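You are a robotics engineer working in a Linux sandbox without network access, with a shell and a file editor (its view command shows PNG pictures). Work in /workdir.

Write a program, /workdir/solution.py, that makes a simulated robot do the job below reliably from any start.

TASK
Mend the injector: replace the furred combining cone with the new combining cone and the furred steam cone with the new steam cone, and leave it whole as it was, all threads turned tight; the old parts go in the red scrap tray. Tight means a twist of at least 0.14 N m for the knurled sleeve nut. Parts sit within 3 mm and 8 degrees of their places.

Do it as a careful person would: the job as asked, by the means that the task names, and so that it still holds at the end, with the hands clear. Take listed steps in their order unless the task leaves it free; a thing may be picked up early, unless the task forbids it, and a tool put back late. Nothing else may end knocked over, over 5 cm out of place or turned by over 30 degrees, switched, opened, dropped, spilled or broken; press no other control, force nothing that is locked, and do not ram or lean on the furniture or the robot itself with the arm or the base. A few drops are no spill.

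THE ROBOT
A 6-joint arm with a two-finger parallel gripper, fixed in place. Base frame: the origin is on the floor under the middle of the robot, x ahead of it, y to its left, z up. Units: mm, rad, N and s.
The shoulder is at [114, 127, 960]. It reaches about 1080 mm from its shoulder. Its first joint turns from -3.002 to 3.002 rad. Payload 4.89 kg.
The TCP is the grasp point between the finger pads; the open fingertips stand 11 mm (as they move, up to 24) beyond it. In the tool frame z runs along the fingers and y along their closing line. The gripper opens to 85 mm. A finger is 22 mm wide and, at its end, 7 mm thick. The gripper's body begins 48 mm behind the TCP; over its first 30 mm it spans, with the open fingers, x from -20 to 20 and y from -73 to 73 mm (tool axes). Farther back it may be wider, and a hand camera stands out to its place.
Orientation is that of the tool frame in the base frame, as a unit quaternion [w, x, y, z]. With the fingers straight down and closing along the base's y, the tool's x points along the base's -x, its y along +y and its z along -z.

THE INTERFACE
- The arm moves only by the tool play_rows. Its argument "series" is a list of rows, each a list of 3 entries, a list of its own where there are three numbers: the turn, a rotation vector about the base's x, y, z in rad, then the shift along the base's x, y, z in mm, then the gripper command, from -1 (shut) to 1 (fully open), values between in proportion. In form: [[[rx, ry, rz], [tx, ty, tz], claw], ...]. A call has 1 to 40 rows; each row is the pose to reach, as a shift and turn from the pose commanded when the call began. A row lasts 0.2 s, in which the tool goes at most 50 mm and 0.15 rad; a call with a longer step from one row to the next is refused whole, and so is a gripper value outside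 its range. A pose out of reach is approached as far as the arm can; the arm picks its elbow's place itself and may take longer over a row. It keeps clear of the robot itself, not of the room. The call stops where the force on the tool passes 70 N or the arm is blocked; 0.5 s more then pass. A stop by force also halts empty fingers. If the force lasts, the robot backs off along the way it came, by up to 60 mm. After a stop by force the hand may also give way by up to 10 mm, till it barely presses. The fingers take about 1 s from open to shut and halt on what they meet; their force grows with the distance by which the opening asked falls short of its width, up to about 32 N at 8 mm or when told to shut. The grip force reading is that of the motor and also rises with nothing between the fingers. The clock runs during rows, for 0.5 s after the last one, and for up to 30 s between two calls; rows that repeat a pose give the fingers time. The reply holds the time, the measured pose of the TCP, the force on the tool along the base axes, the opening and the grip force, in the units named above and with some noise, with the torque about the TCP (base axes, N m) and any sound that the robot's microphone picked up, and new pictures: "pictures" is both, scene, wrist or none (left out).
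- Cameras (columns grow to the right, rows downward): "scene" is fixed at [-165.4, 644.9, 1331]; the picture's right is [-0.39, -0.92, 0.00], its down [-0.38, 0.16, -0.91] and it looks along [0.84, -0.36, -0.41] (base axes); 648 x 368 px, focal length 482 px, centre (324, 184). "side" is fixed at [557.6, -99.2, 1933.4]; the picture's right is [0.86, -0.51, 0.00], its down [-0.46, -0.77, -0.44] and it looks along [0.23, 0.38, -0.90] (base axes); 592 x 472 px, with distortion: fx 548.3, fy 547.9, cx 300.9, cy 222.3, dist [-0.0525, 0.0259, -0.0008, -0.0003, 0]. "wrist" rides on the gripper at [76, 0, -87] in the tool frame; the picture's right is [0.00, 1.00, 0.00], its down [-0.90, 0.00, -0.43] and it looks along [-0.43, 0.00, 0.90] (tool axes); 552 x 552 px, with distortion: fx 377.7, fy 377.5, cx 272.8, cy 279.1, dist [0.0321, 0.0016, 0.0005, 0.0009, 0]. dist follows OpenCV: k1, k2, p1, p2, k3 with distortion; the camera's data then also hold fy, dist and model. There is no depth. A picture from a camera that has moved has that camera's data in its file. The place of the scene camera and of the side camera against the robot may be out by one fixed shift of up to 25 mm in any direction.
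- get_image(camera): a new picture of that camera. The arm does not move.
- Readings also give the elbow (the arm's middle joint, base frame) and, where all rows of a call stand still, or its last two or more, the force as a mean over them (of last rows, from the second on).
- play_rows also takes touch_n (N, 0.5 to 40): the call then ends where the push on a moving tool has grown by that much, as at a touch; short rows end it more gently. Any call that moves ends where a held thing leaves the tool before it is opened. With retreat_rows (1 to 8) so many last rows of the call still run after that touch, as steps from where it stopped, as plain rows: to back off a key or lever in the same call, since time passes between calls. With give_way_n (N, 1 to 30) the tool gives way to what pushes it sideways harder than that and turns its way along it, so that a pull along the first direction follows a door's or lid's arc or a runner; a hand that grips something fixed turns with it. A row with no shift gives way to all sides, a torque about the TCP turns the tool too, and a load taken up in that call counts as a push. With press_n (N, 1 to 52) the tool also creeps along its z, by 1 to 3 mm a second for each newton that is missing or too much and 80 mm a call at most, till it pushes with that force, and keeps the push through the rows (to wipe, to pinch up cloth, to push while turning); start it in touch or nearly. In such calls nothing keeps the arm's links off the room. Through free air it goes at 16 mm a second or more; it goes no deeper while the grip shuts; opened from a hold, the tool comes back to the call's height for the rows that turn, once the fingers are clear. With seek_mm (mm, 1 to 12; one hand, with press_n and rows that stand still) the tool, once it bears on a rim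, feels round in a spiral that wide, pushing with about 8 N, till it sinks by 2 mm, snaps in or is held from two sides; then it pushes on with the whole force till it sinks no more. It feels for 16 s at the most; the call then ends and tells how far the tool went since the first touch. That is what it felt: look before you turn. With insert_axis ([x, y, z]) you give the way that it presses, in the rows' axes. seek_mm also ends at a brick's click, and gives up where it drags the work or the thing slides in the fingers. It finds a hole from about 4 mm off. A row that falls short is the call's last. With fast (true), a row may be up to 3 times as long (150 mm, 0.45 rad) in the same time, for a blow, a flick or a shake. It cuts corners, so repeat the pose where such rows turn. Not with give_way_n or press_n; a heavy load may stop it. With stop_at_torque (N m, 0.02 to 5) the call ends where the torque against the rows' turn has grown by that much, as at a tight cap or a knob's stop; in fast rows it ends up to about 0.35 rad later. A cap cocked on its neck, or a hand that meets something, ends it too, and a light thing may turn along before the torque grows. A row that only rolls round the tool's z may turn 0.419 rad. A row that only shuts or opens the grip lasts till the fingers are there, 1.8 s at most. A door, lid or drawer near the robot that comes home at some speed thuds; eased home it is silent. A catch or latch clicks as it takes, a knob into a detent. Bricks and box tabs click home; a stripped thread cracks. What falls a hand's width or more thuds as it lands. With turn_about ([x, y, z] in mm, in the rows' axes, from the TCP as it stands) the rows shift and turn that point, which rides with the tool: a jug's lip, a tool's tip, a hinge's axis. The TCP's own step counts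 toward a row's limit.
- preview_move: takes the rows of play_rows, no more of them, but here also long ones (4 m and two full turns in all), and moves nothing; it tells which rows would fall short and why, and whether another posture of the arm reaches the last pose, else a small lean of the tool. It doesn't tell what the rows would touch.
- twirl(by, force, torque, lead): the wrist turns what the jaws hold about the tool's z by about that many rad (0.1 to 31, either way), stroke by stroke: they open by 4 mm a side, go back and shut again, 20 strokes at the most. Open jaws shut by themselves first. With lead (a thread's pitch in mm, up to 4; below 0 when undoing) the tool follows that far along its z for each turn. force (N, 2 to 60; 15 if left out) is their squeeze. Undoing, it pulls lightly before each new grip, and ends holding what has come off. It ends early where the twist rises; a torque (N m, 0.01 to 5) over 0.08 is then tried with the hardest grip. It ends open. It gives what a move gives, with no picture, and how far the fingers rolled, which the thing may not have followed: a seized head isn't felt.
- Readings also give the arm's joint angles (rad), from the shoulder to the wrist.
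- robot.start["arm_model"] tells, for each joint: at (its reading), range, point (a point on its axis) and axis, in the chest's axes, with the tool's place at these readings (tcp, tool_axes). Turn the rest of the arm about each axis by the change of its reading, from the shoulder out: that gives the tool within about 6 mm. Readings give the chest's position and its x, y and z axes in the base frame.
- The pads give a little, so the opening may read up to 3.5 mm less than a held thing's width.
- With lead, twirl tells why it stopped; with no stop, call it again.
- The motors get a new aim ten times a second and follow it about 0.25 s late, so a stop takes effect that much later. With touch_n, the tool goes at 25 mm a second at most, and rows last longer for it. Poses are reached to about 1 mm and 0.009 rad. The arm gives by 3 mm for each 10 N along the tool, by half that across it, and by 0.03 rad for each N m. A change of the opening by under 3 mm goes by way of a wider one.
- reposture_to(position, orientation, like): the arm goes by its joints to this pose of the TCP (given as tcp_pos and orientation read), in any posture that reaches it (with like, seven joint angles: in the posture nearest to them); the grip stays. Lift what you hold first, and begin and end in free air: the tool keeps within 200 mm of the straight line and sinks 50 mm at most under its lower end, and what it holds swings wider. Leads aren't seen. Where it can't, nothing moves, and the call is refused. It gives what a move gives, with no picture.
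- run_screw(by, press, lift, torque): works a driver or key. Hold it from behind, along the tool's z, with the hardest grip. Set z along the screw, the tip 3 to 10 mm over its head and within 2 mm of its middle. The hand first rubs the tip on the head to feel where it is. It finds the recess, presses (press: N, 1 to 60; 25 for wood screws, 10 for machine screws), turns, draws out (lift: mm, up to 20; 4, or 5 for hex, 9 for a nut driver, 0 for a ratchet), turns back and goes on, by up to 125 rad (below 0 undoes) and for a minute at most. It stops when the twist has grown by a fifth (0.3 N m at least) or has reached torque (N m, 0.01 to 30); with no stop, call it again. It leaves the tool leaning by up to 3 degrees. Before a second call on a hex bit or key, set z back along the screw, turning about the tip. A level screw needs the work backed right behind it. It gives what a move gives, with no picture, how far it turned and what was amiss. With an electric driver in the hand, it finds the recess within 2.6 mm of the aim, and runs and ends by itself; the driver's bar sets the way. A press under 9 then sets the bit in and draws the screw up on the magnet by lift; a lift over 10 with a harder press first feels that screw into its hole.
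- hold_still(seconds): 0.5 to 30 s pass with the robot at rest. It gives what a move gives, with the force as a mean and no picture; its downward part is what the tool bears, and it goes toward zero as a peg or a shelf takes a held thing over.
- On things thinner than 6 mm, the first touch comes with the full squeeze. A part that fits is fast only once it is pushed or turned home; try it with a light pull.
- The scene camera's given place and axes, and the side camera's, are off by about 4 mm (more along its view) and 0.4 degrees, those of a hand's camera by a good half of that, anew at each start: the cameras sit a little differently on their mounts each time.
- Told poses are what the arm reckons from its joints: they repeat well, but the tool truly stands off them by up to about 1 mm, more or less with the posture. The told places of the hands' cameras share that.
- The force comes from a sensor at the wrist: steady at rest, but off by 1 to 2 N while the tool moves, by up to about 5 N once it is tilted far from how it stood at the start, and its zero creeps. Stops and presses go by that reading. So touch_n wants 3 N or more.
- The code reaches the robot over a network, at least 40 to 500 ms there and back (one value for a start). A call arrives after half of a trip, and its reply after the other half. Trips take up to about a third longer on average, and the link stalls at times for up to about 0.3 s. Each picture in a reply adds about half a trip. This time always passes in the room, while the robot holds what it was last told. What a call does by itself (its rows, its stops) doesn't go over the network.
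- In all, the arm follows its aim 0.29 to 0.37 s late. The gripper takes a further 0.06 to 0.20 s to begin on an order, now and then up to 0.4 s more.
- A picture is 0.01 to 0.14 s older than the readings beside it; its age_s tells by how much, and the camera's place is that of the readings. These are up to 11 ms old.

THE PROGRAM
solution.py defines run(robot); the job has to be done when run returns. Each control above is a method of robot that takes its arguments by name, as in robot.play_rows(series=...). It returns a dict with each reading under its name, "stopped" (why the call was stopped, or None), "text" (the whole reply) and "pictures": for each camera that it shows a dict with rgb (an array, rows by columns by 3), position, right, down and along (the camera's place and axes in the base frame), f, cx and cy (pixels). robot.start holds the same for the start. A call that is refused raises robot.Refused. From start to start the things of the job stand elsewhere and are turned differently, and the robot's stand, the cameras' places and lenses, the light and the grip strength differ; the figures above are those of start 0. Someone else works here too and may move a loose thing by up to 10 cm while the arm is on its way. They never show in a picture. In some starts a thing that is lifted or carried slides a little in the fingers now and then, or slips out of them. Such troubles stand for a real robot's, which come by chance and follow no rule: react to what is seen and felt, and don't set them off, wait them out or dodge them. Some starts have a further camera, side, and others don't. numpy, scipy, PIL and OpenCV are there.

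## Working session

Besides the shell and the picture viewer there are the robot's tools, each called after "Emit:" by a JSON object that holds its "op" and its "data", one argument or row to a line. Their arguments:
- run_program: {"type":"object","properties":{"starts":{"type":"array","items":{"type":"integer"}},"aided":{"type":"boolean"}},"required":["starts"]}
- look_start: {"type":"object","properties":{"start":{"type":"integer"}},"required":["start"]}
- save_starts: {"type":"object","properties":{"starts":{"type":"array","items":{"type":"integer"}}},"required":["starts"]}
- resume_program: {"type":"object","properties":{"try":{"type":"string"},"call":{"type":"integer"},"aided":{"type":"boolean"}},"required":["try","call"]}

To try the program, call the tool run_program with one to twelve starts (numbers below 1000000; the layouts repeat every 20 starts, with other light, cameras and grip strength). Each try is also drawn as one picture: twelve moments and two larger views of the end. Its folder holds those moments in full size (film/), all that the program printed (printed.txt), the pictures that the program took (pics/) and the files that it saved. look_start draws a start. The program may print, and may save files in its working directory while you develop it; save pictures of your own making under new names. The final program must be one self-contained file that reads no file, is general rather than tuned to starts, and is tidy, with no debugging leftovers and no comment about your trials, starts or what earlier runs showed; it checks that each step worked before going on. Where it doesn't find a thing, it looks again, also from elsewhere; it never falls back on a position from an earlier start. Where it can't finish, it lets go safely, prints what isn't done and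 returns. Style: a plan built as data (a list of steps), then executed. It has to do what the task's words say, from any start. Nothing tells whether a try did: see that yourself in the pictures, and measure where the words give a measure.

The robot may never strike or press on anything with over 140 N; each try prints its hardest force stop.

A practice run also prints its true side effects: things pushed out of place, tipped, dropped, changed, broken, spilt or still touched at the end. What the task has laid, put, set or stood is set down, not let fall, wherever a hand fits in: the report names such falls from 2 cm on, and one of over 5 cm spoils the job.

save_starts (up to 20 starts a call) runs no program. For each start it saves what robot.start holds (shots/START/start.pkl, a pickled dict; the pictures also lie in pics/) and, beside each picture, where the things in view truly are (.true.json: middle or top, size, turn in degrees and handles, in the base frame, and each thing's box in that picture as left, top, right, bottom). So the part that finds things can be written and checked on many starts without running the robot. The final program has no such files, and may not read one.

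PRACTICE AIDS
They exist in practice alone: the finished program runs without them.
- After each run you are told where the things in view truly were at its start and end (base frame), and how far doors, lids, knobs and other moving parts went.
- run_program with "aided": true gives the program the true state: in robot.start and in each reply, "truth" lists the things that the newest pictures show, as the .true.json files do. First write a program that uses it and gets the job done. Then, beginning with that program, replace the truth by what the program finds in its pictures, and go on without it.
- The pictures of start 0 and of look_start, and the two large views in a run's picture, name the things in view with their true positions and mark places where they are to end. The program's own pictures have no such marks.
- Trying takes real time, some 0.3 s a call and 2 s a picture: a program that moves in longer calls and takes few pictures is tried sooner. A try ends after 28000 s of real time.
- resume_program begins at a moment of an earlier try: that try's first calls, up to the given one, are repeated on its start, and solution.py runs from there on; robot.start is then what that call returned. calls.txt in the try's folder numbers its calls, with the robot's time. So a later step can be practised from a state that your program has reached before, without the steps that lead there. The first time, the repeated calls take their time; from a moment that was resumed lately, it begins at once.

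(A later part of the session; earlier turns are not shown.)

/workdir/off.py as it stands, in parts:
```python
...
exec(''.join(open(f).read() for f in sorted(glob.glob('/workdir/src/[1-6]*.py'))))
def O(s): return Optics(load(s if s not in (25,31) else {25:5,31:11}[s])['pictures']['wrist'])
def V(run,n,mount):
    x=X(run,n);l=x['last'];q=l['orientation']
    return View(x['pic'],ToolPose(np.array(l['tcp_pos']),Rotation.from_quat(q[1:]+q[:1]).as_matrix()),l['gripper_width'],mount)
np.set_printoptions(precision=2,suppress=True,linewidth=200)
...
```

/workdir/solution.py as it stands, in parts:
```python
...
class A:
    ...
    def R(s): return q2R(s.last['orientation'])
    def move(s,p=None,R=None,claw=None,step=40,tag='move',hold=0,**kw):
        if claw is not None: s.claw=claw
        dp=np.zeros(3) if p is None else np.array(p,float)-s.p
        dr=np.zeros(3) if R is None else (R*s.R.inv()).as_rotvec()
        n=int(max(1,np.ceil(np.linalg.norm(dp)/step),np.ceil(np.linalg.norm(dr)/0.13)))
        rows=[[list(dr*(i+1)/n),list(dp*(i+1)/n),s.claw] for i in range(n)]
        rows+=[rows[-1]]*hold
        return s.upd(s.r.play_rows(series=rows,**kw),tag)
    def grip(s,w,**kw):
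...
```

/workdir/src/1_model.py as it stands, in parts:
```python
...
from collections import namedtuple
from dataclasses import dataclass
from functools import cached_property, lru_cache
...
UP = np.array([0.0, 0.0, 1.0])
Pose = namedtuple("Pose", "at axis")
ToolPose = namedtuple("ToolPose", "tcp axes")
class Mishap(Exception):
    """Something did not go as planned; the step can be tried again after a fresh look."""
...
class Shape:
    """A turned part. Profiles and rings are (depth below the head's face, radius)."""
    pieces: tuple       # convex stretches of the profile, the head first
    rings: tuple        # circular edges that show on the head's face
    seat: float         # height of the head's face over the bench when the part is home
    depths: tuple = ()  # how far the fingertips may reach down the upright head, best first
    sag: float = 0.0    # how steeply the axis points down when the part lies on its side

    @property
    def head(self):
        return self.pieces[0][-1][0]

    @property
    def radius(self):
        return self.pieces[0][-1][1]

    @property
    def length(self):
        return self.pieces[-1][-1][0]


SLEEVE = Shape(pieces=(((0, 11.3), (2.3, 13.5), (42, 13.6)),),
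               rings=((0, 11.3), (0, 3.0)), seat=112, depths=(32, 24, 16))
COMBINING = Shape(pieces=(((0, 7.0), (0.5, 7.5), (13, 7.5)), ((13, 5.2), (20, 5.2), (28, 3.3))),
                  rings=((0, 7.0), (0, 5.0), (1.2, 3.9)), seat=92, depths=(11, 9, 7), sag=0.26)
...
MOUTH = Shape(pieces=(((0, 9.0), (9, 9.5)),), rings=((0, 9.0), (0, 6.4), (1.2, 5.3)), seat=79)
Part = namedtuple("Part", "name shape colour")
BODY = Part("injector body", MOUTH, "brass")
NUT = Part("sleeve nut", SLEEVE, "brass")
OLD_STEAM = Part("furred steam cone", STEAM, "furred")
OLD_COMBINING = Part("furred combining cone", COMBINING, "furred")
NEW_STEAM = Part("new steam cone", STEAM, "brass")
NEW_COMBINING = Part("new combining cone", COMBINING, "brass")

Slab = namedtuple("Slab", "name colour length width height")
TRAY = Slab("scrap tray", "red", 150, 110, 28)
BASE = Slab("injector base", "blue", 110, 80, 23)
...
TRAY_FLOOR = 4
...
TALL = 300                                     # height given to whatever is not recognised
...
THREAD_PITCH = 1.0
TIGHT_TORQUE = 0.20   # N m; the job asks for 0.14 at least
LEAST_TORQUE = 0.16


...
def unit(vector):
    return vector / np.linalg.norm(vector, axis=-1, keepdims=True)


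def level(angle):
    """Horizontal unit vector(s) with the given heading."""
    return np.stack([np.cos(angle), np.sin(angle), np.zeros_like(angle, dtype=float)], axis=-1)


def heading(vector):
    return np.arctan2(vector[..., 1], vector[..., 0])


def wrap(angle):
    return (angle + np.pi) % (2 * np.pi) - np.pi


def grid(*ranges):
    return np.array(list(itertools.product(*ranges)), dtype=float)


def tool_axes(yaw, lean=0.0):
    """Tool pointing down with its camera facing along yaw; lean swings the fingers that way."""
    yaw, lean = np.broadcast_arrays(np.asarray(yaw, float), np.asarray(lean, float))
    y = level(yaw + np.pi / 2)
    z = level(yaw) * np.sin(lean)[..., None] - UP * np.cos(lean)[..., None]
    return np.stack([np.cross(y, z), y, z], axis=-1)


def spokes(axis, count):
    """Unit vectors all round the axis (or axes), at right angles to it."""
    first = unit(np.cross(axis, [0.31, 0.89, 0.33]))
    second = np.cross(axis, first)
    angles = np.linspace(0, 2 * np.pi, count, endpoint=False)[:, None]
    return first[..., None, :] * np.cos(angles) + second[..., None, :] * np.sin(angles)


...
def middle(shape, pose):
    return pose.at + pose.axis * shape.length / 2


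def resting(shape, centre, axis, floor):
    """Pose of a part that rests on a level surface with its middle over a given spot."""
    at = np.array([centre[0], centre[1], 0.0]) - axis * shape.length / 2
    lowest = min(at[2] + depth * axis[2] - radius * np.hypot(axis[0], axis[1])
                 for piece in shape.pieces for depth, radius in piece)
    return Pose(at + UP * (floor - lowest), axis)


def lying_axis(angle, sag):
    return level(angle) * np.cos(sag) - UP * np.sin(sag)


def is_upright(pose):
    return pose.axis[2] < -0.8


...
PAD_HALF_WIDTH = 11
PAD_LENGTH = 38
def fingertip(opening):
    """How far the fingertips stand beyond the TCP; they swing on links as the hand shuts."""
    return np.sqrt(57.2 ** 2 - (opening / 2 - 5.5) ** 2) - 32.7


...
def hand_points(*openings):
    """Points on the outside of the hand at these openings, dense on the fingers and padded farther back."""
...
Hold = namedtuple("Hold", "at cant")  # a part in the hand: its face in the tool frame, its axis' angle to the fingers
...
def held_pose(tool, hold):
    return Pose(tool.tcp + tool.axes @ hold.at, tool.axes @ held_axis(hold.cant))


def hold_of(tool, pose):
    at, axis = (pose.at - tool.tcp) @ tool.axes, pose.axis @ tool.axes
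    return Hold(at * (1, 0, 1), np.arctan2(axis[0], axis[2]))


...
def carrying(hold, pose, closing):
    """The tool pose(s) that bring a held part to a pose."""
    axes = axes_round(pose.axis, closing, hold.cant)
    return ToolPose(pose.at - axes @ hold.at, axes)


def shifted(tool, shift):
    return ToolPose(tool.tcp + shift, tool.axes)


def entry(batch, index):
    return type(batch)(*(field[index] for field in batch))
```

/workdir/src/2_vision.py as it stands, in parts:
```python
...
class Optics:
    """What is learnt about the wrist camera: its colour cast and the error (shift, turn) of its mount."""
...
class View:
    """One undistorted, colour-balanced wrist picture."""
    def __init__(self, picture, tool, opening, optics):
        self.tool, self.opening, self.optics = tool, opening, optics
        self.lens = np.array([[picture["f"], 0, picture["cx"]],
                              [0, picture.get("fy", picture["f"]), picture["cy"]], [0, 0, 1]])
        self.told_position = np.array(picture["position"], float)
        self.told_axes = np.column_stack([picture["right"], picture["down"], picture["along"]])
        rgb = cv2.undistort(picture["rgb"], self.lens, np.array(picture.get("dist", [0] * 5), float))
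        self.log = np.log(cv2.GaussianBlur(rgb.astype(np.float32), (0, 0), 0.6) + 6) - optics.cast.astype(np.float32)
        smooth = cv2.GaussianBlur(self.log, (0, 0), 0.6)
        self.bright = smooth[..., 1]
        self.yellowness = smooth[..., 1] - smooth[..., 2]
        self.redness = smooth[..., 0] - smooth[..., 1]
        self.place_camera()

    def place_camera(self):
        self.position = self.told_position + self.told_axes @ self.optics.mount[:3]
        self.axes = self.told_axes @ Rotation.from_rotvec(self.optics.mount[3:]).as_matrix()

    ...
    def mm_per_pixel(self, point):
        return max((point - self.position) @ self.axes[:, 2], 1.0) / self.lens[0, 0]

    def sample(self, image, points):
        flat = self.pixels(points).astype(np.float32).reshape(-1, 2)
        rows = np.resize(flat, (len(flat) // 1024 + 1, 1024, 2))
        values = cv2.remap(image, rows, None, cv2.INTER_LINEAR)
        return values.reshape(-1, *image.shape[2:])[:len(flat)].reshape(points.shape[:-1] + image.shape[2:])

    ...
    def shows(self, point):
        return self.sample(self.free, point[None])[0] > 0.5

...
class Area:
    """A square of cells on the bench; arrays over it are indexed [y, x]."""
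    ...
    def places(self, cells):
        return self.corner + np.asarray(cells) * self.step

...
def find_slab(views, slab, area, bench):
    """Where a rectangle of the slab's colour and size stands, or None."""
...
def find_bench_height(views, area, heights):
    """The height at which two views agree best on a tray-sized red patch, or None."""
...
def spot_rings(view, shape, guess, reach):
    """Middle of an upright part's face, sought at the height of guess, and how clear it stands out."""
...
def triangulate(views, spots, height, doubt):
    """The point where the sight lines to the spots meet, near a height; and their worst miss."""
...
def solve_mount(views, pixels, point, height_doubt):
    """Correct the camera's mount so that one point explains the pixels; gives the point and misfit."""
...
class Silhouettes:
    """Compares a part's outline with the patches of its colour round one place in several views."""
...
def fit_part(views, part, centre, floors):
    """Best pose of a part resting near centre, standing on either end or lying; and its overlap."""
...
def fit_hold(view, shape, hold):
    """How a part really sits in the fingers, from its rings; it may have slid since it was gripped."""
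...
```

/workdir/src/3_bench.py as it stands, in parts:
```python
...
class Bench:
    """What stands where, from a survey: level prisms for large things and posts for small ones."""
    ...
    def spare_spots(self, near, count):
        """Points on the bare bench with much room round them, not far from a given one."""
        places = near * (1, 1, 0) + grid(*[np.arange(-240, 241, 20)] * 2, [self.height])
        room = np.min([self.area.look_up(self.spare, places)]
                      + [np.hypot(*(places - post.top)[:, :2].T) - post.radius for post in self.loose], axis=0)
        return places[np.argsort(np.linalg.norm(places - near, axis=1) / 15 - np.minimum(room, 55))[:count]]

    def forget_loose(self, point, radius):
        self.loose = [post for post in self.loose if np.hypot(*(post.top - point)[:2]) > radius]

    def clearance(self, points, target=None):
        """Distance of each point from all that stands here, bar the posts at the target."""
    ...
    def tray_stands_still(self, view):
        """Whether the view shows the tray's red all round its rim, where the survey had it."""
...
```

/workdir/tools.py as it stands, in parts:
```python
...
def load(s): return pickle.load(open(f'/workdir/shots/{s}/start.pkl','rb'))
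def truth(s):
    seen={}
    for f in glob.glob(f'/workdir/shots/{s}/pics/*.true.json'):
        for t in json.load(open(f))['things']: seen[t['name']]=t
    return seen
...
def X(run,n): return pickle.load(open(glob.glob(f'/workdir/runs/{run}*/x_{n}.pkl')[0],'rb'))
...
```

View /workdir/viz/s.png

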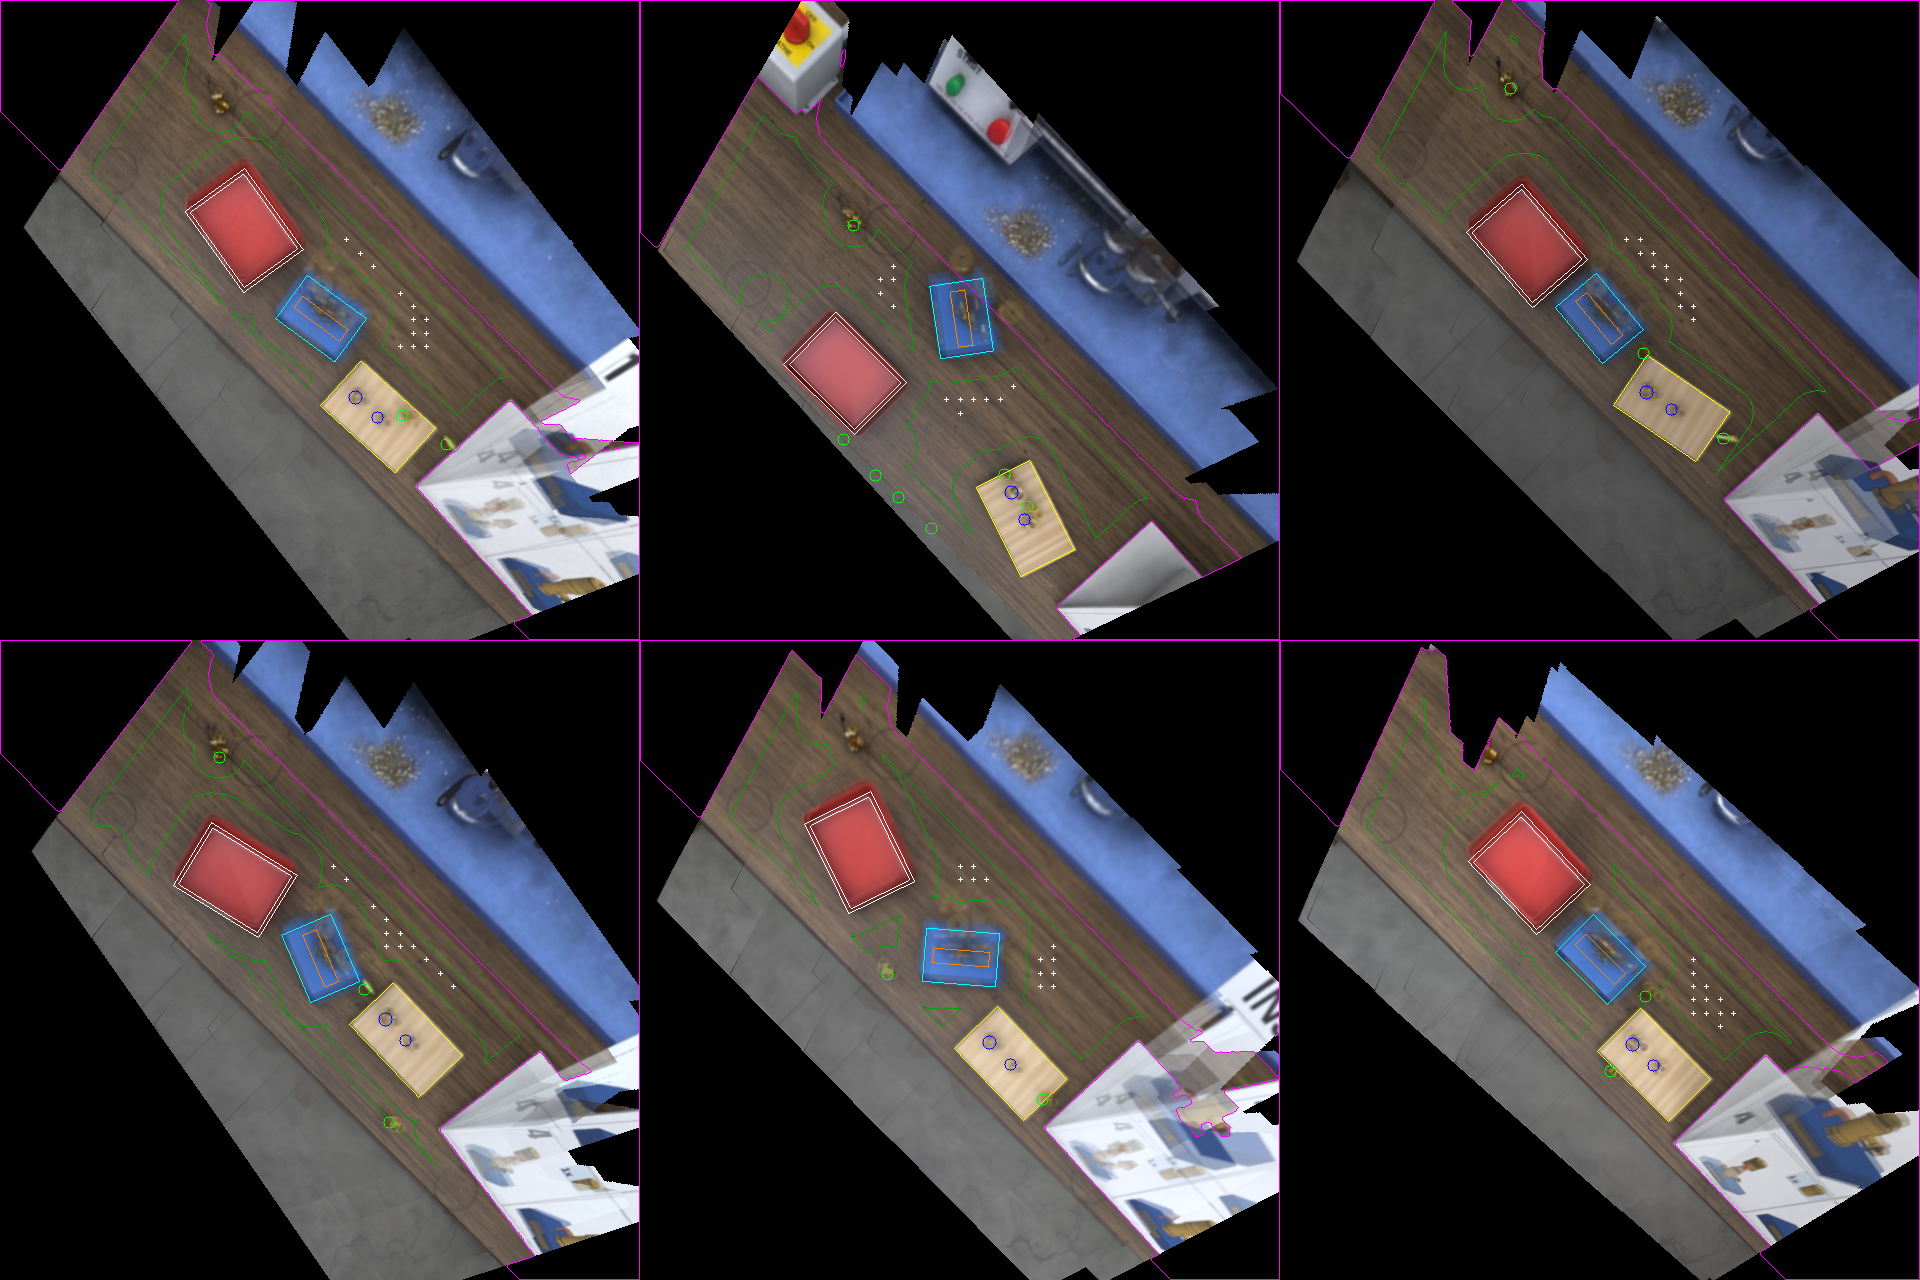

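```bash
cd /workdir && df -h . | tail -1 && cat > src/4_arm.py <<'EOF'
# ---------------------------------------------------------------- the arm

Posture = namedtuple("Posture", "slack turn roll joints")
Load = namedtuple("Load", "part hold")


class Reach:
    """The arm's kinematics in closed form, with its sizes taken from the robot's own model."""

    def __init__(self, start):
        model = start["arm_model"]
        points, axes = np.array(model["point"]), np.array(model["axis"])
        base, shoulder, _, elbow, forearm, wrist, flange = points
        self.origin = np.array(start["chest position"]) + base @ np.array(start["chest axes"])
        self.length = sum(np.linalg.norm(np.cross(link, axes[1])) for link in (elbow - shoulder, forearm - elbow))
        self.offset = (wrist - base) @ axes[1]
        self.link = abs((flange - wrist) @ axes[5])
        self.hand = (np.array(model["tcp"]) - wrist) @ axes[6]
        self.roll_limit = model["range"][6][1]

    def posture(self, tool):
        """Reach to spare, first and last joint angle, and the places of the three wrist joints."""
        x, z = tool.axes[..., 0], tool.axes[..., 2]
        wrist = tool.tcp - self.hand * z - self.origin
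        radius = np.maximum(np.hypot(wrist[..., 0], wrist[..., 1]), self.offset)
        turn = heading(wrist) - np.arcsin(self.offset / radius)
        side = level(turn + np.pi / 2)
        inward = unit(np.cross(side, z))
        forearm = wrist + self.link * inward - self.offset * side
        roll = np.arctan2((np.cross(inward, x) * z).sum(axis=-1), (inward * x).sum(axis=-1))
        joints = self.origin + np.stack([wrist, wrist + self.link * inward, forearm], axis=-2)
        return Posture(self.length - np.linalg.norm(forearm, axis=-1), turn, roll, joints)

    def above(self, tool, rise):
        """The pose raised by rise, or by as much as the arm can reach."""
        while rise > 0 and self.posture(shifted(tool, UP * rise)).slack < 3:
            rise -= 2
        return shifted(tool, UP * rise)

    def blendable(self, tool):
        """A pose as place, tilt and yaw; the yaw is wound so that the wrist stays in its range."""
        swing = np.cross(-UP, tool.axes[:, 2])
        tilt = swing / np.sinc(np.arccos(np.clip(-tool.axes[2, 2], -1, 1)) / np.pi)
        yaw = heading(Rotation.from_rotvec(-tilt).apply(tool.axes[:, 1])) - np.pi / 2
        posture = self.posture(tool)
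        wound = posture.turn - posture.roll
        return np.array([*tool.tcp, *tilt[:2], wound + wrap(yaw - wound)])


def path_through(corners):
    """Tool poses, one row of motion apart, through blendable poses; it lingers at each corner."""
    states = []
    for start, end in zip(corners, corners[1:]):
        change = end - start
        rows = int(np.ceil(max(np.linalg.norm(change[:3]) / 36, (np.hypot(*change[3:5]) + abs(change[5])) / 0.135)))
        if rows:
            states += list(np.linspace(start, end, rows + 1)[1:]) + [end]
    states = np.array(states or corners[-1:])
    tilts = Rotation.from_rotvec(np.pad(states[:, 3:5], ((0, 0), (0, 1)))).as_matrix()
    return ToolPose(states[:, :3], tilts @ tool_axes(states[:, 5]))


class Arm:
    """The robot's controls, the newest readings and what the hand holds."""
    STILL = (np.zeros(3), np.zeros(3))

    def __init__(self, robot):
        self.robot, self.reading = robot, robot.start
        self.claw, self.load = 1.0, None

    @property
    def tool(self):
        w, x, y, z = self.reading["orientation"]
        return ToolPose(np.array(self.reading["tcp_pos"], float), Rotation.from_quat([x, y, z, w]).as_matrix())

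    @property
    def opening(self):
        return self.reading["gripper_width"]

    def command(self, control, **arguments):
        """Make one call; gives why it stopped early, or None."""
        try:
            self.reading = getattr(self.robot, control)(**arguments)
        except self.robot.Refused as refusal:
            raise Mishap(f"a move was refused ({refusal})") from refusal
        return self.reading["stopped"]

    def play(self, rows, **options):
        series = [[np.asarray(turn).tolist(), np.asarray(shift).tolist(), self.claw] for turn, shift in rows]
        stopped = self.command("play_rows", series=series, **options)
        if self.load and stopped:
            self.command("hold_still", seconds=0.6)
        if self.load and not self.spans(self.load.part, 4):
            part, self.load = self.load.part, None
            raise Mishap(f"the {part.name} slipped out of the fingers")
        return stopped

    def spans(self, part, tolerance):
        return abs(self.opening - 2 * part.shape.radius) < tolerance

    def follow(self, path):
        while len(path.tcp):
            start = self.tool
            turns = Rotation.from_matrix(path.axes[:40] @ start.axes.T).as_rotvec()
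            count = np.append(np.linalg.norm(turns, axis=1) > 2.8, True).argmax()
            if stopped := self.play(zip(turns[:count], path.tcp[:count] - start.tcp)):
                raise Mishap(f"a move was stopped ({stopped})")
            if np.linalg.norm(self.tool.tcp - path.tcp[count - 1]) > 8:
                raise Mishap("the arm fell short of its goal")
            path = entry(path, slice(count, None))

    def slide_to(self, goal, step, **options):
        """Line up with the goal, then go straight up or down to it; gives why it stopped, or None."""
        start = self.tool
        turn, shift = Rotation.from_matrix(goal.axes @ start.axes.T).as_rotvec(), goal.tcp - start.tcp
        count = int(np.clip(np.ceil(abs(shift[2]) / step), 1, 38))
        return self.play([(turn, shift * (1, 1, share)) for share in np.linspace(0, 1, count + 1)], **options)

    def feel_to(self, goal, step):
        """Go down to the goal unless something is touched; tells whether it was."""
        return self.slide_to(goal, step, touch_n=TOUCH_FORCE) is not None

    def press(self, force, **options):
        self.play([self.STILL] * 6, press_n=force, insert_axis=[0, 0, -1], **options)

    def set_opening(self, opening):
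        self.load, claw = None, float(np.clip(opening / 42.5 - 1, -1, 1))
        if claw != self.claw:
            self.claw = claw
            self.play([self.STILL])

    def twirl(self, angle, **options):
        stopped = self.command("twirl", by=angle, lead=float(np.sign(angle)) * THREAD_PITCH, **options)
        self.claw = -1.0 if self.spans(NUT, 4) else self.opening / 42.5 - 1
        return stopped

    def picture(self):
        self.play([self.STILL], pictures="wrist")
        return self.reading["pictures"]["wrist"]


EOF
cat > src/5_planner.py <<'EOF'
# ---------------------------------------------------------------- choosing poses and ways

ALL_ROUND = np.arange(0, 2 * np.pi, np.pi / 12)
WRIST_SHELL = 62 * np.vstack([spokes(UP, 8), 0.7 * (spokes(UP, 8) - UP), -UP])


def rotated(axes, vectors):
    return np.einsum("...ij,...j->...i", axes, vectors)


class Planner:
    """Rates candidate tool poses by the room they leave and picks the best."""

    def __init__(self, reach, bench, eye):
        self.reach, self.bench, self.eye = reach, bench, eye

    def room(self, tools, openings, target=None, headroom=0):
        """Per pose: the least margin to the things about, to full stretch and to the wrist's stop."""
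        hand = hand_points(*map(round, openings))
        posture = self.reach.posture(tools)
        shells = (posture.joints[:, :, None] + WRIST_SHELL).reshape(len(tools.tcp), -1, 3)
        padding = np.append(hand[:, 2] < -15, np.ones(shells.shape[1])).astype(np.float32)
        clearances = []
        for first in range(0, len(shells), 200):
            (tcp, axes), shell = entry(tools, slice(first, first + 200)), shells[first:first + 200]
            points = np.concatenate([tcp[:, None] + hand @ axes.transpose(0, 2, 1), shell], axis=1, dtype=np.float32)
            points[..., 2] -= 7 * padding
            clearances.append((self.bench.clearance(points, target) - 3 * padding).min(axis=1))
        slack = self.reach.posture(shifted(tools, UP * headroom)).slack
        return np.min([np.concatenate(clearances), slack - 5,
                       100 * (self.reach.roll_limit - 0.1 - np.abs(posture.roll))], axis=0)

    def ease(self, tools, room):
        """A mild liking for ample room and an unwound wrist."""
        return 0.03 * np.minimum(room, 30) - 0.25 * np.abs(self.reach.posture(tools).roll)

    def route(self, start, goal, opening):
        """The shortest of a few ways up, round and down again that keeps clear."""
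        ends = np.array([self.reach.blendable(start), self.reach.blendable(goal)])
        injector = self.bench.slabs[BASE].centre
        open_air = injector - 200 * level(heading(injector))

        def cost(path):
            tightness = np.maximum(18 - self.room(shifted(path, -UP * 22), (opening,), headroom=22), 0)
            return len(path.tcp) + 0.02 * (tightness ** 2).sum()

        paths = []
        for pull, rise in itertools.product((0, 0.3, 0.7), (0, 130, 180, 240, 340)):
            raised = ends.copy()
            raised[:, 2] = np.maximum(raised[:, 2], self.bench.height + rise)
            pulled = raised.copy()
            pulled[:, :2] += pull * (open_air[:2] - raised[:, :2])
            paths += [path_through([ends[0], raised[0], *pulled, raised[1], ends[1]])]
            paths += [path_through([ends[0], *pulled, ends[1]])] if pull else []
        return min(paths, key=cost)

    def vantages(self, target, opening, count, distances=(75, 120)):
        """Poses from which the camera sees the target unhindered, from differing sides."""
        yaw, lean, *offset = grid(ALL_ROUND[::2], (0, 0.3, -0.3, 0.55, -0.55), (30, 75), (0, 50, -50), distances).T
        axes = tool_axes(yaw, lean)
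        tools = ToolPose(target - rotated(axes, np.transpose(offset)), axes)
        sights = tools.tcp + axes @ self.eye - target
        lines = target + unit(sights)[:, None] * np.arange(12, 150, 6)[:, None]
        room = self.room(shifted(tools, -UP * 22), (opening,), headroom=22)
        merit = (np.minimum(room, 18) / 4 + np.minimum(self.bench.clearance(lines, target).min(axis=1), 14) / 6
                 - np.linalg.norm(sights, axis=1) / 100 - np.abs(lean) + self.ease(tools, room))
        for _ in range(count):
            best = merit.argmax()
            yield entry(tools, best)
            merit -= 3 * np.maximum(1 - np.linalg.norm(unit(sights) - unit(sights[best]), axis=1) / 0.75, 0)

    def grasp(self, shape, pose, most_cant):
        """The best way to grip a part's head from above, if possible with a small enough cant."""
        tip = fingertip(2 * shape.radius)
        if is_upright(pose):
            yaw, lean, depth, aside = grid(ALL_ROUND, (0, 0.17, -0.17, 0.35, -0.35, 0.55, -0.55),
                                           shape.depths, (0, 6, -6)).T
            points, off_centre = pose.at + depth[:, None] * pose.axis, np.abs(aside)
        else:
            yaws = ALL_ROUND if pose.axis[2] > 0.8 else heading(pose.axis) + np.array([0, np.pi])
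            yaw, lean, depth = grid(yaws, np.linspace(-0.8, 0.8, 9), shape.head * np.array([0.35, 0.5, 0.75, 1])).T
            aside, off_centre = PAD_HALF_WIDTH * np.sign(lean.round(3)), 0
            points = pose.at + depth[:, None] * pose.axis
            points[:, 2] = np.maximum(underside(shape, pose) + FLOOR_GAP, points[:, 2] - 9)
        axes = tool_axes(yaw, lean)
        tools = ToolPose(points - axes[..., 0] * aside[:, None] - axes[..., 2] * tip, axes)
        head = (pose.at + np.linspace(0, shape.head, 30)[:, None] * pose.axis - tools.tcp[:, None]) @ axes
        gripped = (np.abs(head[..., 0]) < PAD_HALF_WIDTH) & (np.abs(head[..., 2] - tip + PAD_LENGTH / 2) < PAD_LENGTH / 2)
        cant = np.arccos(np.clip(axes[..., 2] @ pose.axis, -1, 1))
        room = self.room(tools, (2 * shape.radius, shape.jaws), middle(shape, pose), HOVER)
        merit = (np.minimum(room, 4.5) + 4 * np.minimum(gripped.mean(axis=1), 0.75) - 0.1 * off_centre
                 - 1.5 * cant - 1.5 * (cant > most_cant) + self.ease(tools, room))
        if room[merit.argmax()] < -2:
            raise Mishap("there is no room for the fingers")
        return entry(tools, merit.argmax())

    def upright(self, hold, at, opening, sweep=0.0):
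        """The best pose that stands what is held at a place, with room to turn it by sweep."""
        yaw, turned = grid(ALL_ROUND, np.linspace(0, sweep, 9 if sweep else 1)).T
        tools = carrying(hold, Pose(at, -UP), level(yaw + turned))
        room = self.room(tools, (opening,), at, HOVER / 2)
        merit = (np.minimum(room, 6) + self.ease(tools, room)).reshape(len(ALL_ROUND), -1).min(axis=1)
        return entry(tools, np.flatnonzero(turned == 0)[merit.argmax()])

    def placement(self, shape, hold, spots):
        """The best tool pose to set what is held on one of the spots: standing, else lying handily."""
        options = []
        for (rank, spot), angle in itertools.product(enumerate(spots), ALL_ROUND):
            closing = level(angle + np.pi / 2)
            for axis, next_axes in ((-UP, tool_axes(angle)), (level(angle), tool_axes(angle + np.pi, -0.8)),
                                    (-level(angle), tool_axes(angle, -0.8))):
                tool = carrying(hold, resting(shape, spot, axis, spot[2]), closing)
                if tool.axes[2, 2] < -0.6:
                    options.append((*tool, spot + UP * 18 - 24 * next_axes[:, 2], next_axes, -3 * axis[2] - 0.03 * rank))
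        tcp, axes, next_tcp, next_axes, liking = map(np.array, zip(*options))
        tools = ToolPose(tcp, axes)
        room = self.room(tools, (2 * shape.radius, shape.jaws), headroom=HOVER)
        next_room = self.room(ToolPose(next_tcp, next_axes), (shape.jaws,), headroom=HOVER)
        merit = np.minimum(room, 4) + np.clip(next_room, -15, 25) / 6 + liking + self.ease(tools, room)
        return entry(tools, merit.argmax())


EOF
cat > src/6_job.py <<'EOF'
# ---------------------------------------------------------------- the job

class Job:
    """What is known of the work, and the actions that the plan is made of."""

    def __init__(self, robot):
        self.arm, self.reach = Arm(robot), Reach(robot.start)
        self.start = self.arm.tool
        self.pictures = robot.start["pictures"]
        self.optics = Optics(self.pictures["wrist"])
        self.bench = self.planner = None
        self.injector = None  # the foot of its axis
        self.stack = [BODY, OLD_COMBINING, OLD_STEAM, NUT]
        self.top = None       # height of the uppermost face on the injector, over the bench
        self.places = {}      # where parts were put since the last survey
        self.surveys = 0

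    # ------------------------------------------------------------ moving and looking

    def go(self, goal):
        if self.planner:
            self.arm.follow(self.planner.route(self.arm.tool, goal, self.arm.opening))
        else:
            self.arm.follow(path_through([self.reach.blendable(self.arm.tool), self.reach.blendable(goal)]))

    def rise(self):
        if stopped := self.arm.slide_to(self.reach.above(self.arm.tool, HOVER), 8):
            raise Mishap(f"lifting was stopped ({stopped})")

    def look(self, goal=None):
        if goal is not None:
            self.go(goal)
        picture = self.arm.picture()
        return View(picture, self.arm.tool, self.arm.opening, self.optics)

    def look_round(self, target, count, **options):
        return [self.look(goal) for goal in self.planner.vantages(target, self.arm.opening, count, **options)]

    def adopt(self, bench):
        eye = (np.array(self.pictures["wrist"]["position"]) - self.start.tcp) @ self.start.axes
        self.bench, self.planner = bench, Planner(self.reach, bench, eye)
        foot = bench.slabs[BASE].centre
        if self.injector is None or np.linalg.norm(foot - self.injector) > 4:
            self.injector = foot

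    def survey(self, centre, height):
        """Map the bench from a row of stations high over it; each survey stands somewhere else."""
        along, inward = ((0, 0), (65, 70), (-65, -40))[self.surveys % 3]
        self.surveys += 1
        distance = np.hypot(*centre[:2])
        stations = []
        for offset, nearer in ((260, 100), (130, 40), (0, 100), (-130, 40), (-260, 100)):
            yaw = heading(centre) + (offset + along) / distance
            radius = min(distance - nearer - inward, 800 - nearer)
            stations.append(ToolPose(radius * level(yaw) + UP * (height + TALL + 45), tool_axes(yaw)))
        if heading(self.arm.tool.tcp) < heading(centre):
            stations.reverse()
        self.adopt(Bench([self.look(station) for station in stations], centre, height))
        self.places.clear()

    def spot_face(self, view, shape, guess, reach):
        spot, clarity = spot_rings(view, shape, guess, reach)
        if clarity < LEAST_CLARITY:
            raise Mishap("a part is no longer where it was")
        return spot

    def sight_injector(self):
        """Measure the injector's axis anew on the face of its top part."""
        face = self.injector + UP * self.top
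        views = self.look_round(face, 2)
        spots = [self.spot_face(view, self.stack[-1].shape, face, 6) for view in views]
        face, miss = triangulate(views, spots, face[2], 0.5)
        if miss > 1.2:
            raise Mishap("two views of the injector disagree")
        self.injector = np.append(face[:2], self.bench.height)

    def feel_top(self, highest, force=None):
        """Touch the top of the injector with shut fingers, and press on it if asked; gives its z."""
        self.arm.set_opening(0)
        tips = Hold(np.array([0, 0, fingertip(0)]), 0.0)
        goal = self.planner.upright(tips, self.injector + UP * highest, 0)
        self.go(self.reach.above(goal, 12))
        if not self.arm.feel_to(shifted(goal, -UP * min(highest - MOUTH.seat + 4, 62)), 1.5):
            raise Mishap("the injector is no longer where it was")
        height = held_pose(self.arm.tool, tips).at[2]
        if force:
            self.arm.press(force)
            self.arm.slide_to(shifted(self.arm.tool, UP * 6), 3)
            self.arm.feel_to(shifted(self.arm.tool, -UP * 12), 1.5)
            height = held_pose(self.arm.tool, tips).at[2]
        self.rise()
        return height

    def inspect(self, part, spot):
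        """The exact pose of the part near a spot, or None if something else lies there."""
        views, floors = self.look_round(spot, 3), self.bench.floors(spot)
        fits = {other: fit_part(views, other, spot, floors) for other in PARTS if other.colour == part.colour}
        pose, overlap = fits[part]
        if overlap < max(LEAST_OVERLAP, *(fit[1] for fit in fits.values())):
            return None
        if is_upright(pose):
            spots = [spot_rings(view, part.shape, pose.at, 3)[0] for view in views]
            face, miss = triangulate(views, spots, pose.at[2], 0.5)
            pose = Pose(face, -UP) if miss < 1 else pose
        return pose

    def likely_spots(self, part):
        """The survey's patches of the part's colour that may be the part, the likeliest first."""
        rated = []
        for spot in self.bench.spots[part.colour]:
            overlap = fit_part(self.bench.views, part, spot, self.bench.floors(spot))[1]
            if overlap > 0.35:
                rated.append((overlap - np.linalg.norm(spot - self.injector) / 2500, spot))
        return [spot for _, spot in sorted(rated, key=lambda rating: -rating[0])]

    def on_injector(self, part):
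        return part is self.stack[-1] or self.top > self.stack[-1].shape.seat + 4

    def locate(self, part):
        if self.on_injector(part):
            return Pose(self.injector + UP * self.top, -UP)
        for spot in [self.places[part]] if part in self.places else self.likely_spots(part)[:3]:
            if pose := self.inspect(part, spot):
                return pose
        raise Mishap(f"the {part.name} was not found")

    # ------------------------------------------------------------ handling parts

    def last_look(self, part, pose):
        """Make sure from right over a part that it is still there, and correct its place."""
        view = self.look()
        if is_upright(pose):
            return Pose(self.spot_face(view, part.shape, pose.at, 4), pose.axis)
        if Silhouettes([view], part, middle(part.shape, pose)).overlap(pose) < 0.35:
            raise Mishap(f"the {part.name} is no longer where it was")
        return pose

    def pick(self, part, most_cant):
        shape, mounted = part.shape, self.on_injector(part)
        seen = self.locate(part)
        self.bench.forget_loose(middle(shape, seen), shape.length / 2)
        threaded = mounted and part is NUT
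        if threaded:
            hold = Hold(np.array([0, 0, fingertip(2 * shape.radius) - shape.depths[0]]), 0.0)
            grasp = self.planner.upright(hold, seen.at, TWIRL_OPENING, STROKE)
        else:
            grasp = self.planner.grasp(shape, seen, most_cant)
        self.arm.set_opening(shape.jaws)
        self.go(self.reach.above(grasp, HOVER))
        pose = self.last_look(part, seen)
        grasp = shifted(grasp, pose.at - seen.at)
        if mounted:
            self.injector = np.append(pose.at[:2], self.bench.height)
        if self.arm.feel_to(shifted(grasp, UP * 4), 4) or self.arm.feel_to(grasp, 1.5):
            if self.arm.tool.tcp[2] > grasp.tcp[2] + 3:
                raise Mishap(f"the fingers met something on the way to the {part.name}")
            self.arm.slide_to(shifted(self.arm.tool, UP * 1.5), 1.5)
        hold = hold_of(self.arm.tool, pose)
        if threaded:
            self.undo_thread(grasp)
        else:
            self.arm.set_opening(0)
        if not self.arm.spans(part, 1.6):
            self.arm.set_opening(max(shape.jaws, self.arm.opening + 6))
            raise Mishap(f"the fingers did not close on the {part.name}")
        self.arm.load = Load(part, hold)
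        self.places.pop(part, None)
        if part is self.stack[-1]:
            self.stack.pop()
        self.top = self.stack[-1].shape.seat
        self.rise()

    def turn_back(self, goal):
        """Wind the open hand back to where its strokes began."""
        ends = [self.reach.blendable(tool) for tool in (self.arm.tool, ToolPose(self.arm.tool.tcp, goal.axes))]
        self.arm.follow(path_through(ends))

    def undo_thread(self, grasp):
        for _ in range(3):
            self.arm.twirl(-31, force=25)
            if self.arm.spans(NUT, 4):
                return
            self.turn_back(grasp)
        raise Mishap("the sleeve nut does not come off")

    def check_hold(self):
        """See how the part sits in the fingers now; tells whether it has swung."""
        part, before = self.arm.load
        after = fit_hold(self.look(), part.shape, before)
        self.arm.load = Load(part, after)
        return abs(after.cant - before.cant) > 0.1

    def carry(self, choose):
        """Bring the held part over its goal, where choose(hold) gives the tool's pose; gives that pose."""
        for _ in range(3):
            goal = choose(self.arm.load.hold)
            pose = held_pose(goal, self.arm.load.hold)
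            self.go(self.reach.above(goal, HOVER))
            if not self.check_hold():
                return carrying(self.arm.load.hold, pose, goal.axes[:, 1])
        raise Mishap(f"the {self.arm.load.part.name} keeps shifting in the fingers")

    def release(self):
        self.arm.set_opening(self.arm.load.part.shape.jaws)
        self.rise()

    def set_down(self, spots):
        part = self.arm.load.part
        goal = self.carry(lambda hold: self.planner.placement(part.shape, hold, spots))
        touched = self.arm.feel_to(shifted(goal, UP * 14), 4) or self.arm.feel_to(shifted(goal, -UP * 8), 1.5)
        if not touched or self.arm.tool.tcp[2] > goal.tcp[2] + 9:
            raise Mishap(f"the {part.name} found no footing")
        self.places[part] = middle(part.shape, held_pose(goal, self.arm.load.hold))
        self.bench.loose.append(Post(self.places[part] + UP * part.shape.length / 2, part.shape.length / 2))
        self.release()

    def put_aside(self):
        self.set_down(self.bench.spare_spots(self.injector, 16))

    def take(self, part, most_cant):
        """Get the part into the hand at no more than this cant, setting it down in between if need be."""
        for _ in range(4):
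            if not self.arm.load:
                self.pick(part, most_cant)
            if abs(self.arm.load.hold.cant) <= most_cant:
                return
            self.put_aside()
        raise Mishap(f"the {part.name} could not be gripped the right way round")

    def bring_onto_injector(self, part, way_in, sweep=0.0):
        """Lower the held part onto the injector until it bears; gives its seated tool pose."""
        self.sight_injector()
        seat = self.injector + UP * part.shape.seat
        goal = self.carry(lambda hold: self.planner.upright(hold, seat, TWIRL_OPENING if sweep else part.shape.jaws, sweep))
        if not (self.arm.feel_to(shifted(goal, UP * (way_in + 8)), 4) or self.arm.feel_to(shifted(goal, -UP * 8), 1.5)):
            raise Mishap(f"the {part.name} did not meet the injector")
        self.arm.press(SEATING_FORCE)
        if self.arm.tool.tcp[2] > goal.tcp[2] + way_in - 2:
            self.arm.press(SEATING_FORCE, seek_mm=4)
        if self.arm.tool.tcp[2] > goal.tcp[2] + way_in - 2:
            raise Mishap(f"the {part.name} does not go on")
        return goal

    def check_seated(self, part, force=None):
        self.top = self.feel_top(part.shape.seat + 10, force) - self.bench.height
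        if abs(self.top - part.shape.seat) > 1.5:
            raise Mishap(f"the {part.name} sits {self.top - part.shape.seat:+.1f} mm off its seat")
        self.stack.append(part)

    # ------------------------------------------------------------ steps

    def find_bench(self):
        """Look out over the room, first where the scene camera points, until tray and injector show."""
        camera = self.pictures["scene"]
        aim = heading(np.array(camera["position"]) + 1100 * np.array(camera["along"]))
        self.arm.set_opening(0)
        views, area = [], Area(np.zeros(3), 1300, 5)
        for turn in (0, 0.35, 0.7, -0.35, -0.7, -1.2, 0.2, 1.2, 1.7):
            yaw = np.clip(aim + turn, -2.5, 2.5)
            views.append(self.look(ToolPose(460 * level(yaw) + UP * self.start.tcp[2], tool_axes(yaw, 0.4))))
            height = len(views) > 1 and find_bench_height(views[-3:], area, self.start.tcp[2] - np.arange(180, 520, 7))
            if height and (base := find_slab(views[-3:], BASE, area, height)):
                return self.survey(base.centre, height)
        raise Mishap("the injector and the scrap tray were not found")

    def calibrate(self):
        """Learn the camera's mount and the bench's height by viewing and touching the sleeve nut."""
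        face, outward = self.injector + UP * SLEEVE.seat, heading(self.injector)
        views, spots = [], []
        self.arm.set_opening(45)
        for turn, height, inward in ((0, 110, 50), (1.5, 100, 40), (1.5, 50, 10), (0, 50, 10), (-1.5, 50, 10), (-1.5, 100, 40)):
            views.append(self.look(ToolPose(face + UP * height - inward * level(outward), tool_axes(outward + turn))))
            spots.append(self.spot_face(views[-1], SLEEVE, face, 16 if len(views) < 3 else 9))
            face = triangulate(views, spots, face[2], 5)[0]
        pixels = [view.pixels(spot) for view, spot in zip(views, spots)]
        face = solve_mount(views, pixels, face, 20)[0]
        self.injector = face - UP * SLEEVE.seat
        face[2] = self.feel_top(SLEEVE.seat + 8)
        face, misfit = solve_mount(views, pixels, face, 0.2)
        if misfit > 1:
            self.optics.mount[:] = 0
            raise Mishap("the views of the sleeve nut disagree")
        for view in self.bench.views:
            view.place_camera()
        self.injector, self.top = face - UP * SLEEVE.seat, SLEEVE.seat
        self.adopt(Bench(self.bench.views, self.injector, self.injector[2]))

    def find_spare(self, part):
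        if not self.likely_spots(part):
            raise Mishap(f"the {part.name} was not found")

    def park(self, part):
        self.take(part, np.pi)
        self.put_aside()

    def scrap(self, part):
        self.take(part, np.pi)
        tray = self.bench.slabs[TRAY]
        if not self.bench.tray_stands_still(self.look_round(tray.centre + UP * TRAY.height, 1, distances=(170, 220))[0]):
            raise Mishap("the scrap tray has been moved")
        spots = tray.points((-28, 28, 0), (0, -15, 15)) + UP * TRAY_FLOOR
        self.set_down([spot for spot in spots if self.bench.clearance(spot + UP * 10) > 18] or spots)
        view = self.look()
        round_it = self.places[part] + grid(*[np.arange(-28, 29, 2)] * 2, [0])
        if 4 * (view.sample(view.furred * view.free, round_it) > 0.5).sum() < 40:
            raise Mishap(f"the {part.name} does not show in the tray")

    def fit(self, part):
        self.take(part, MOST_CANT)
        self.bring_onto_injector(part, part.shape.length - part.shape.head)
        self.release()
        self.check_seated(part, SEATING_FORCE)

    def screw_on(self, part):
        self.take(part, 0.06)
        goal = self.bring_onto_injector(part, 16, -STROKE)
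        if abs(self.arm.load.hold.cant) > 0.06:
            raise Mishap(f"the {part.name} sits askew in the fingers")
        self.arm.load = None
        for _ in range(2):
            stopped = self.arm.twirl(31, force=20, torque=TIGHT_TORQUE)
            self.turn_back(goal)
            if stopped:
                break
        self.arm.set_opening(0)
        rows = [(-UP * angle, np.zeros(3)) for angle in np.linspace(0.006, 0.24, 40)]
        tight = self.arm.spans(part, 1.6) and self.arm.play(rows, stop_at_torque=LEAST_TORQUE)
        self.arm.set_opening(part.shape.jaws)
        self.rise()
        if not tight:
            raise Mishap(f"the {part.name} does not come tight")
        self.check_seated(part)

    def withdraw(self):
        yaw = heading(self.injector)
        self.go(ToolPose(self.injector - 220 * level(yaw) + UP * (TALL + 20), tool_axes(yaw)))

    # ------------------------------------------------------------ when things go wrong

    def regroup(self):
        """Back off and find out afresh where everything is."""
        if self.bench:
            self.rise()
            self.survey(self.injector, self.bench.height)
            if self.top is not None and not self.arm.load:
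                self.top = self.feel_top(self.stack[-1].shape.seat + 45) - self.bench.height

    def let_go(self):
        """Leave the hand empty and clear of the work."""
        if self.bench:
            with suppress(Mishap):
                self.rise()
                if self.arm.load:
                    self.put_aside()
            with suppress(Mishap):
                self.withdraw()


EOF
cat > src/7_plan.py <<'EOF'
# ---------------------------------------------------------------- the plan

Step = namedtuple("Step", "text action arguments")

PLAN = [
    Step("find the injector and map the bench", Job.find_bench, ()),
    Step("calibrate the wrist camera", Job.calibrate, ()),
    Step("find the new combining cone", Job.find_spare, (NEW_COMBINING,)),
    Step("find the new steam cone", Job.find_spare, (NEW_STEAM,)),
    Step("unscrew the sleeve nut and stand it aside", Job.park, (NUT,)),
    Step("put the furred steam cone in the scrap tray", Job.scrap, (OLD_STEAM,)),
    Step("put the furred combining cone in the scrap tray", Job.scrap, (OLD_COMBINING,)),
    Step("fit the new combining cone", Job.fit, (NEW_COMBINING,)),
    Step("fit the new steam cone", Job.fit, (NEW_STEAM,)),
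    Step("screw the sleeve nut on tight", Job.screw_on, (NUT,)),
    Step("take the hand clear", Job.withdraw, ()),
]


def carry_out(job, step):
    """Try a step until it has worked, looking afresh after each mishap; tells whether it has."""
    for attempt in range(ATTEMPTS):
        try:
            if attempt:
                job.regroup()
            step.action(job, *step.arguments)
            return True
        except Mishap as mishap:
            print(f"{step.text}: {mishap}")
    return False


def run(robot):
    job = Job(robot)
    for index, step in enumerate(PLAN):
        if not carry_out(job, step):
            job.let_go()
            print("Not done: " + "; ".join(left.text for left in PLAN[index:]))
            return
    print("The injector is mended.")
EOF
python3 - <<'EOF'
s=open('src/1_model.py').read()
s=s.replace("from dataclasses","from contextlib import suppress\nfrom dataclasses")
s=s.replace('''    @property
    def length(self):
        return self.pieces[-1][-1][0]
''','''    @property
    def length(self):
        return self.pieces[-1][-1][0]

    @property
    def jaws(self):
        """The opening at which the fingers pass by the head."""
        return 2 * self.radius + 8
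''')
s=s.replace('''NEW_COMBINING = Part("new combining cone", COMBINING, "brass")
''','''NEW_COMBINING = Part("new combining cone", COMBINING, "brass")
PARTS = (NUT, OLD_STEAM, OLD_COMBINING, NEW_STEAM, NEW_COMBINING)
''')
s=s.replace('''TIGHT_TORQUE = 0.20   # N m; the job asks for 0.14 at least
LEAST_TORQUE = 0.16
''','''TIGHT_TORQUE = 0.19   # N m; the job asks for 0.14 at least
LEAST_TORQUE = 0.17   # N m that the tightened nut must be felt to resist
STROKE = 2.4          # how far the hand swings in one stroke of a twirl
TWIRL_OPENING = 42
TOUCH_FORCE = 4       # N
SEATING_FORCE = 8     # N
HOVER = 52            # height over a grip from which the hand comes straight down
FLOOR_GAP = 1.5       # between the fingertips and the surface on which a part lies
MOST_CANT = 0.9       # largest angle between fingers and cone at which it can still be fitted
LEAST_CLARITY = 0.07
LEAST_OVERLAP = 0.55
ATTEMPTS = 6
''')
old=s[s.index('def resting'):s.index('def lying_axis')]
new='''def underside(shape, pose):
    return min(pose.at[2] + depth * pose.axis[2] - radius * np.hypot(pose.axis[0], pose.axis[1])
               for piece in shape.pieces for depth, radius in piece)


def resting(shape, centre, axis, floor):
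    """Pose of a part that rests on a level surface with its middle over a given spot."""
    at = np.array([centre[0], centre[1], 0.0]) - axis * shape.length / 2
    return Pose(at + UP * (floor - underside(shape, Pose(at, axis))), axis)


'''
s=s.replace(old,new)
open('src/1_model.py','w').write(s)
EOF
cat > dev.py <<'EOF'


# ================================================================ development logging
import pickle as _pk, time as _tm
np.set_printoptions(precision=2, suppress=True, linewidth=220)
_S = {"n": 0, "truth": {}, "job": None, "t": 0}
def _log(*a):
    with open("log.txt", "a") as f: print(*a, file=f)
def _fmt(x):
    if isinstance(x, (Part, Slab)): return x.name
    if isinstance(x, Shape): return f"shape{x.length}"
    if isinstance(x, ToolPose):
        if x.tcp.ndim > 1: return f"path[{len(x.tcp)}]"
        return f"<{x.tcp.round(1)} yaw{np.degrees(heading(x.axes[:,1])-np.pi/2):.0f} tilt{np.degrees(np.arccos(np.clip(-x.axes[2,2],-1,1))):.0f}>"
    if isinstance(x, View): return f"v{x._n}"
    if isinstance(x, Hold): return f"Hold({x.at.round(2)},{np.degrees(x.cant):.1f}deg)"
    if isinstance(x, (list, tuple)): return "(" + ", ".join(map(_fmt, x[:7])) + ")"
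    if isinstance(x, (float, np.floating)): return f"{x:.3f}"
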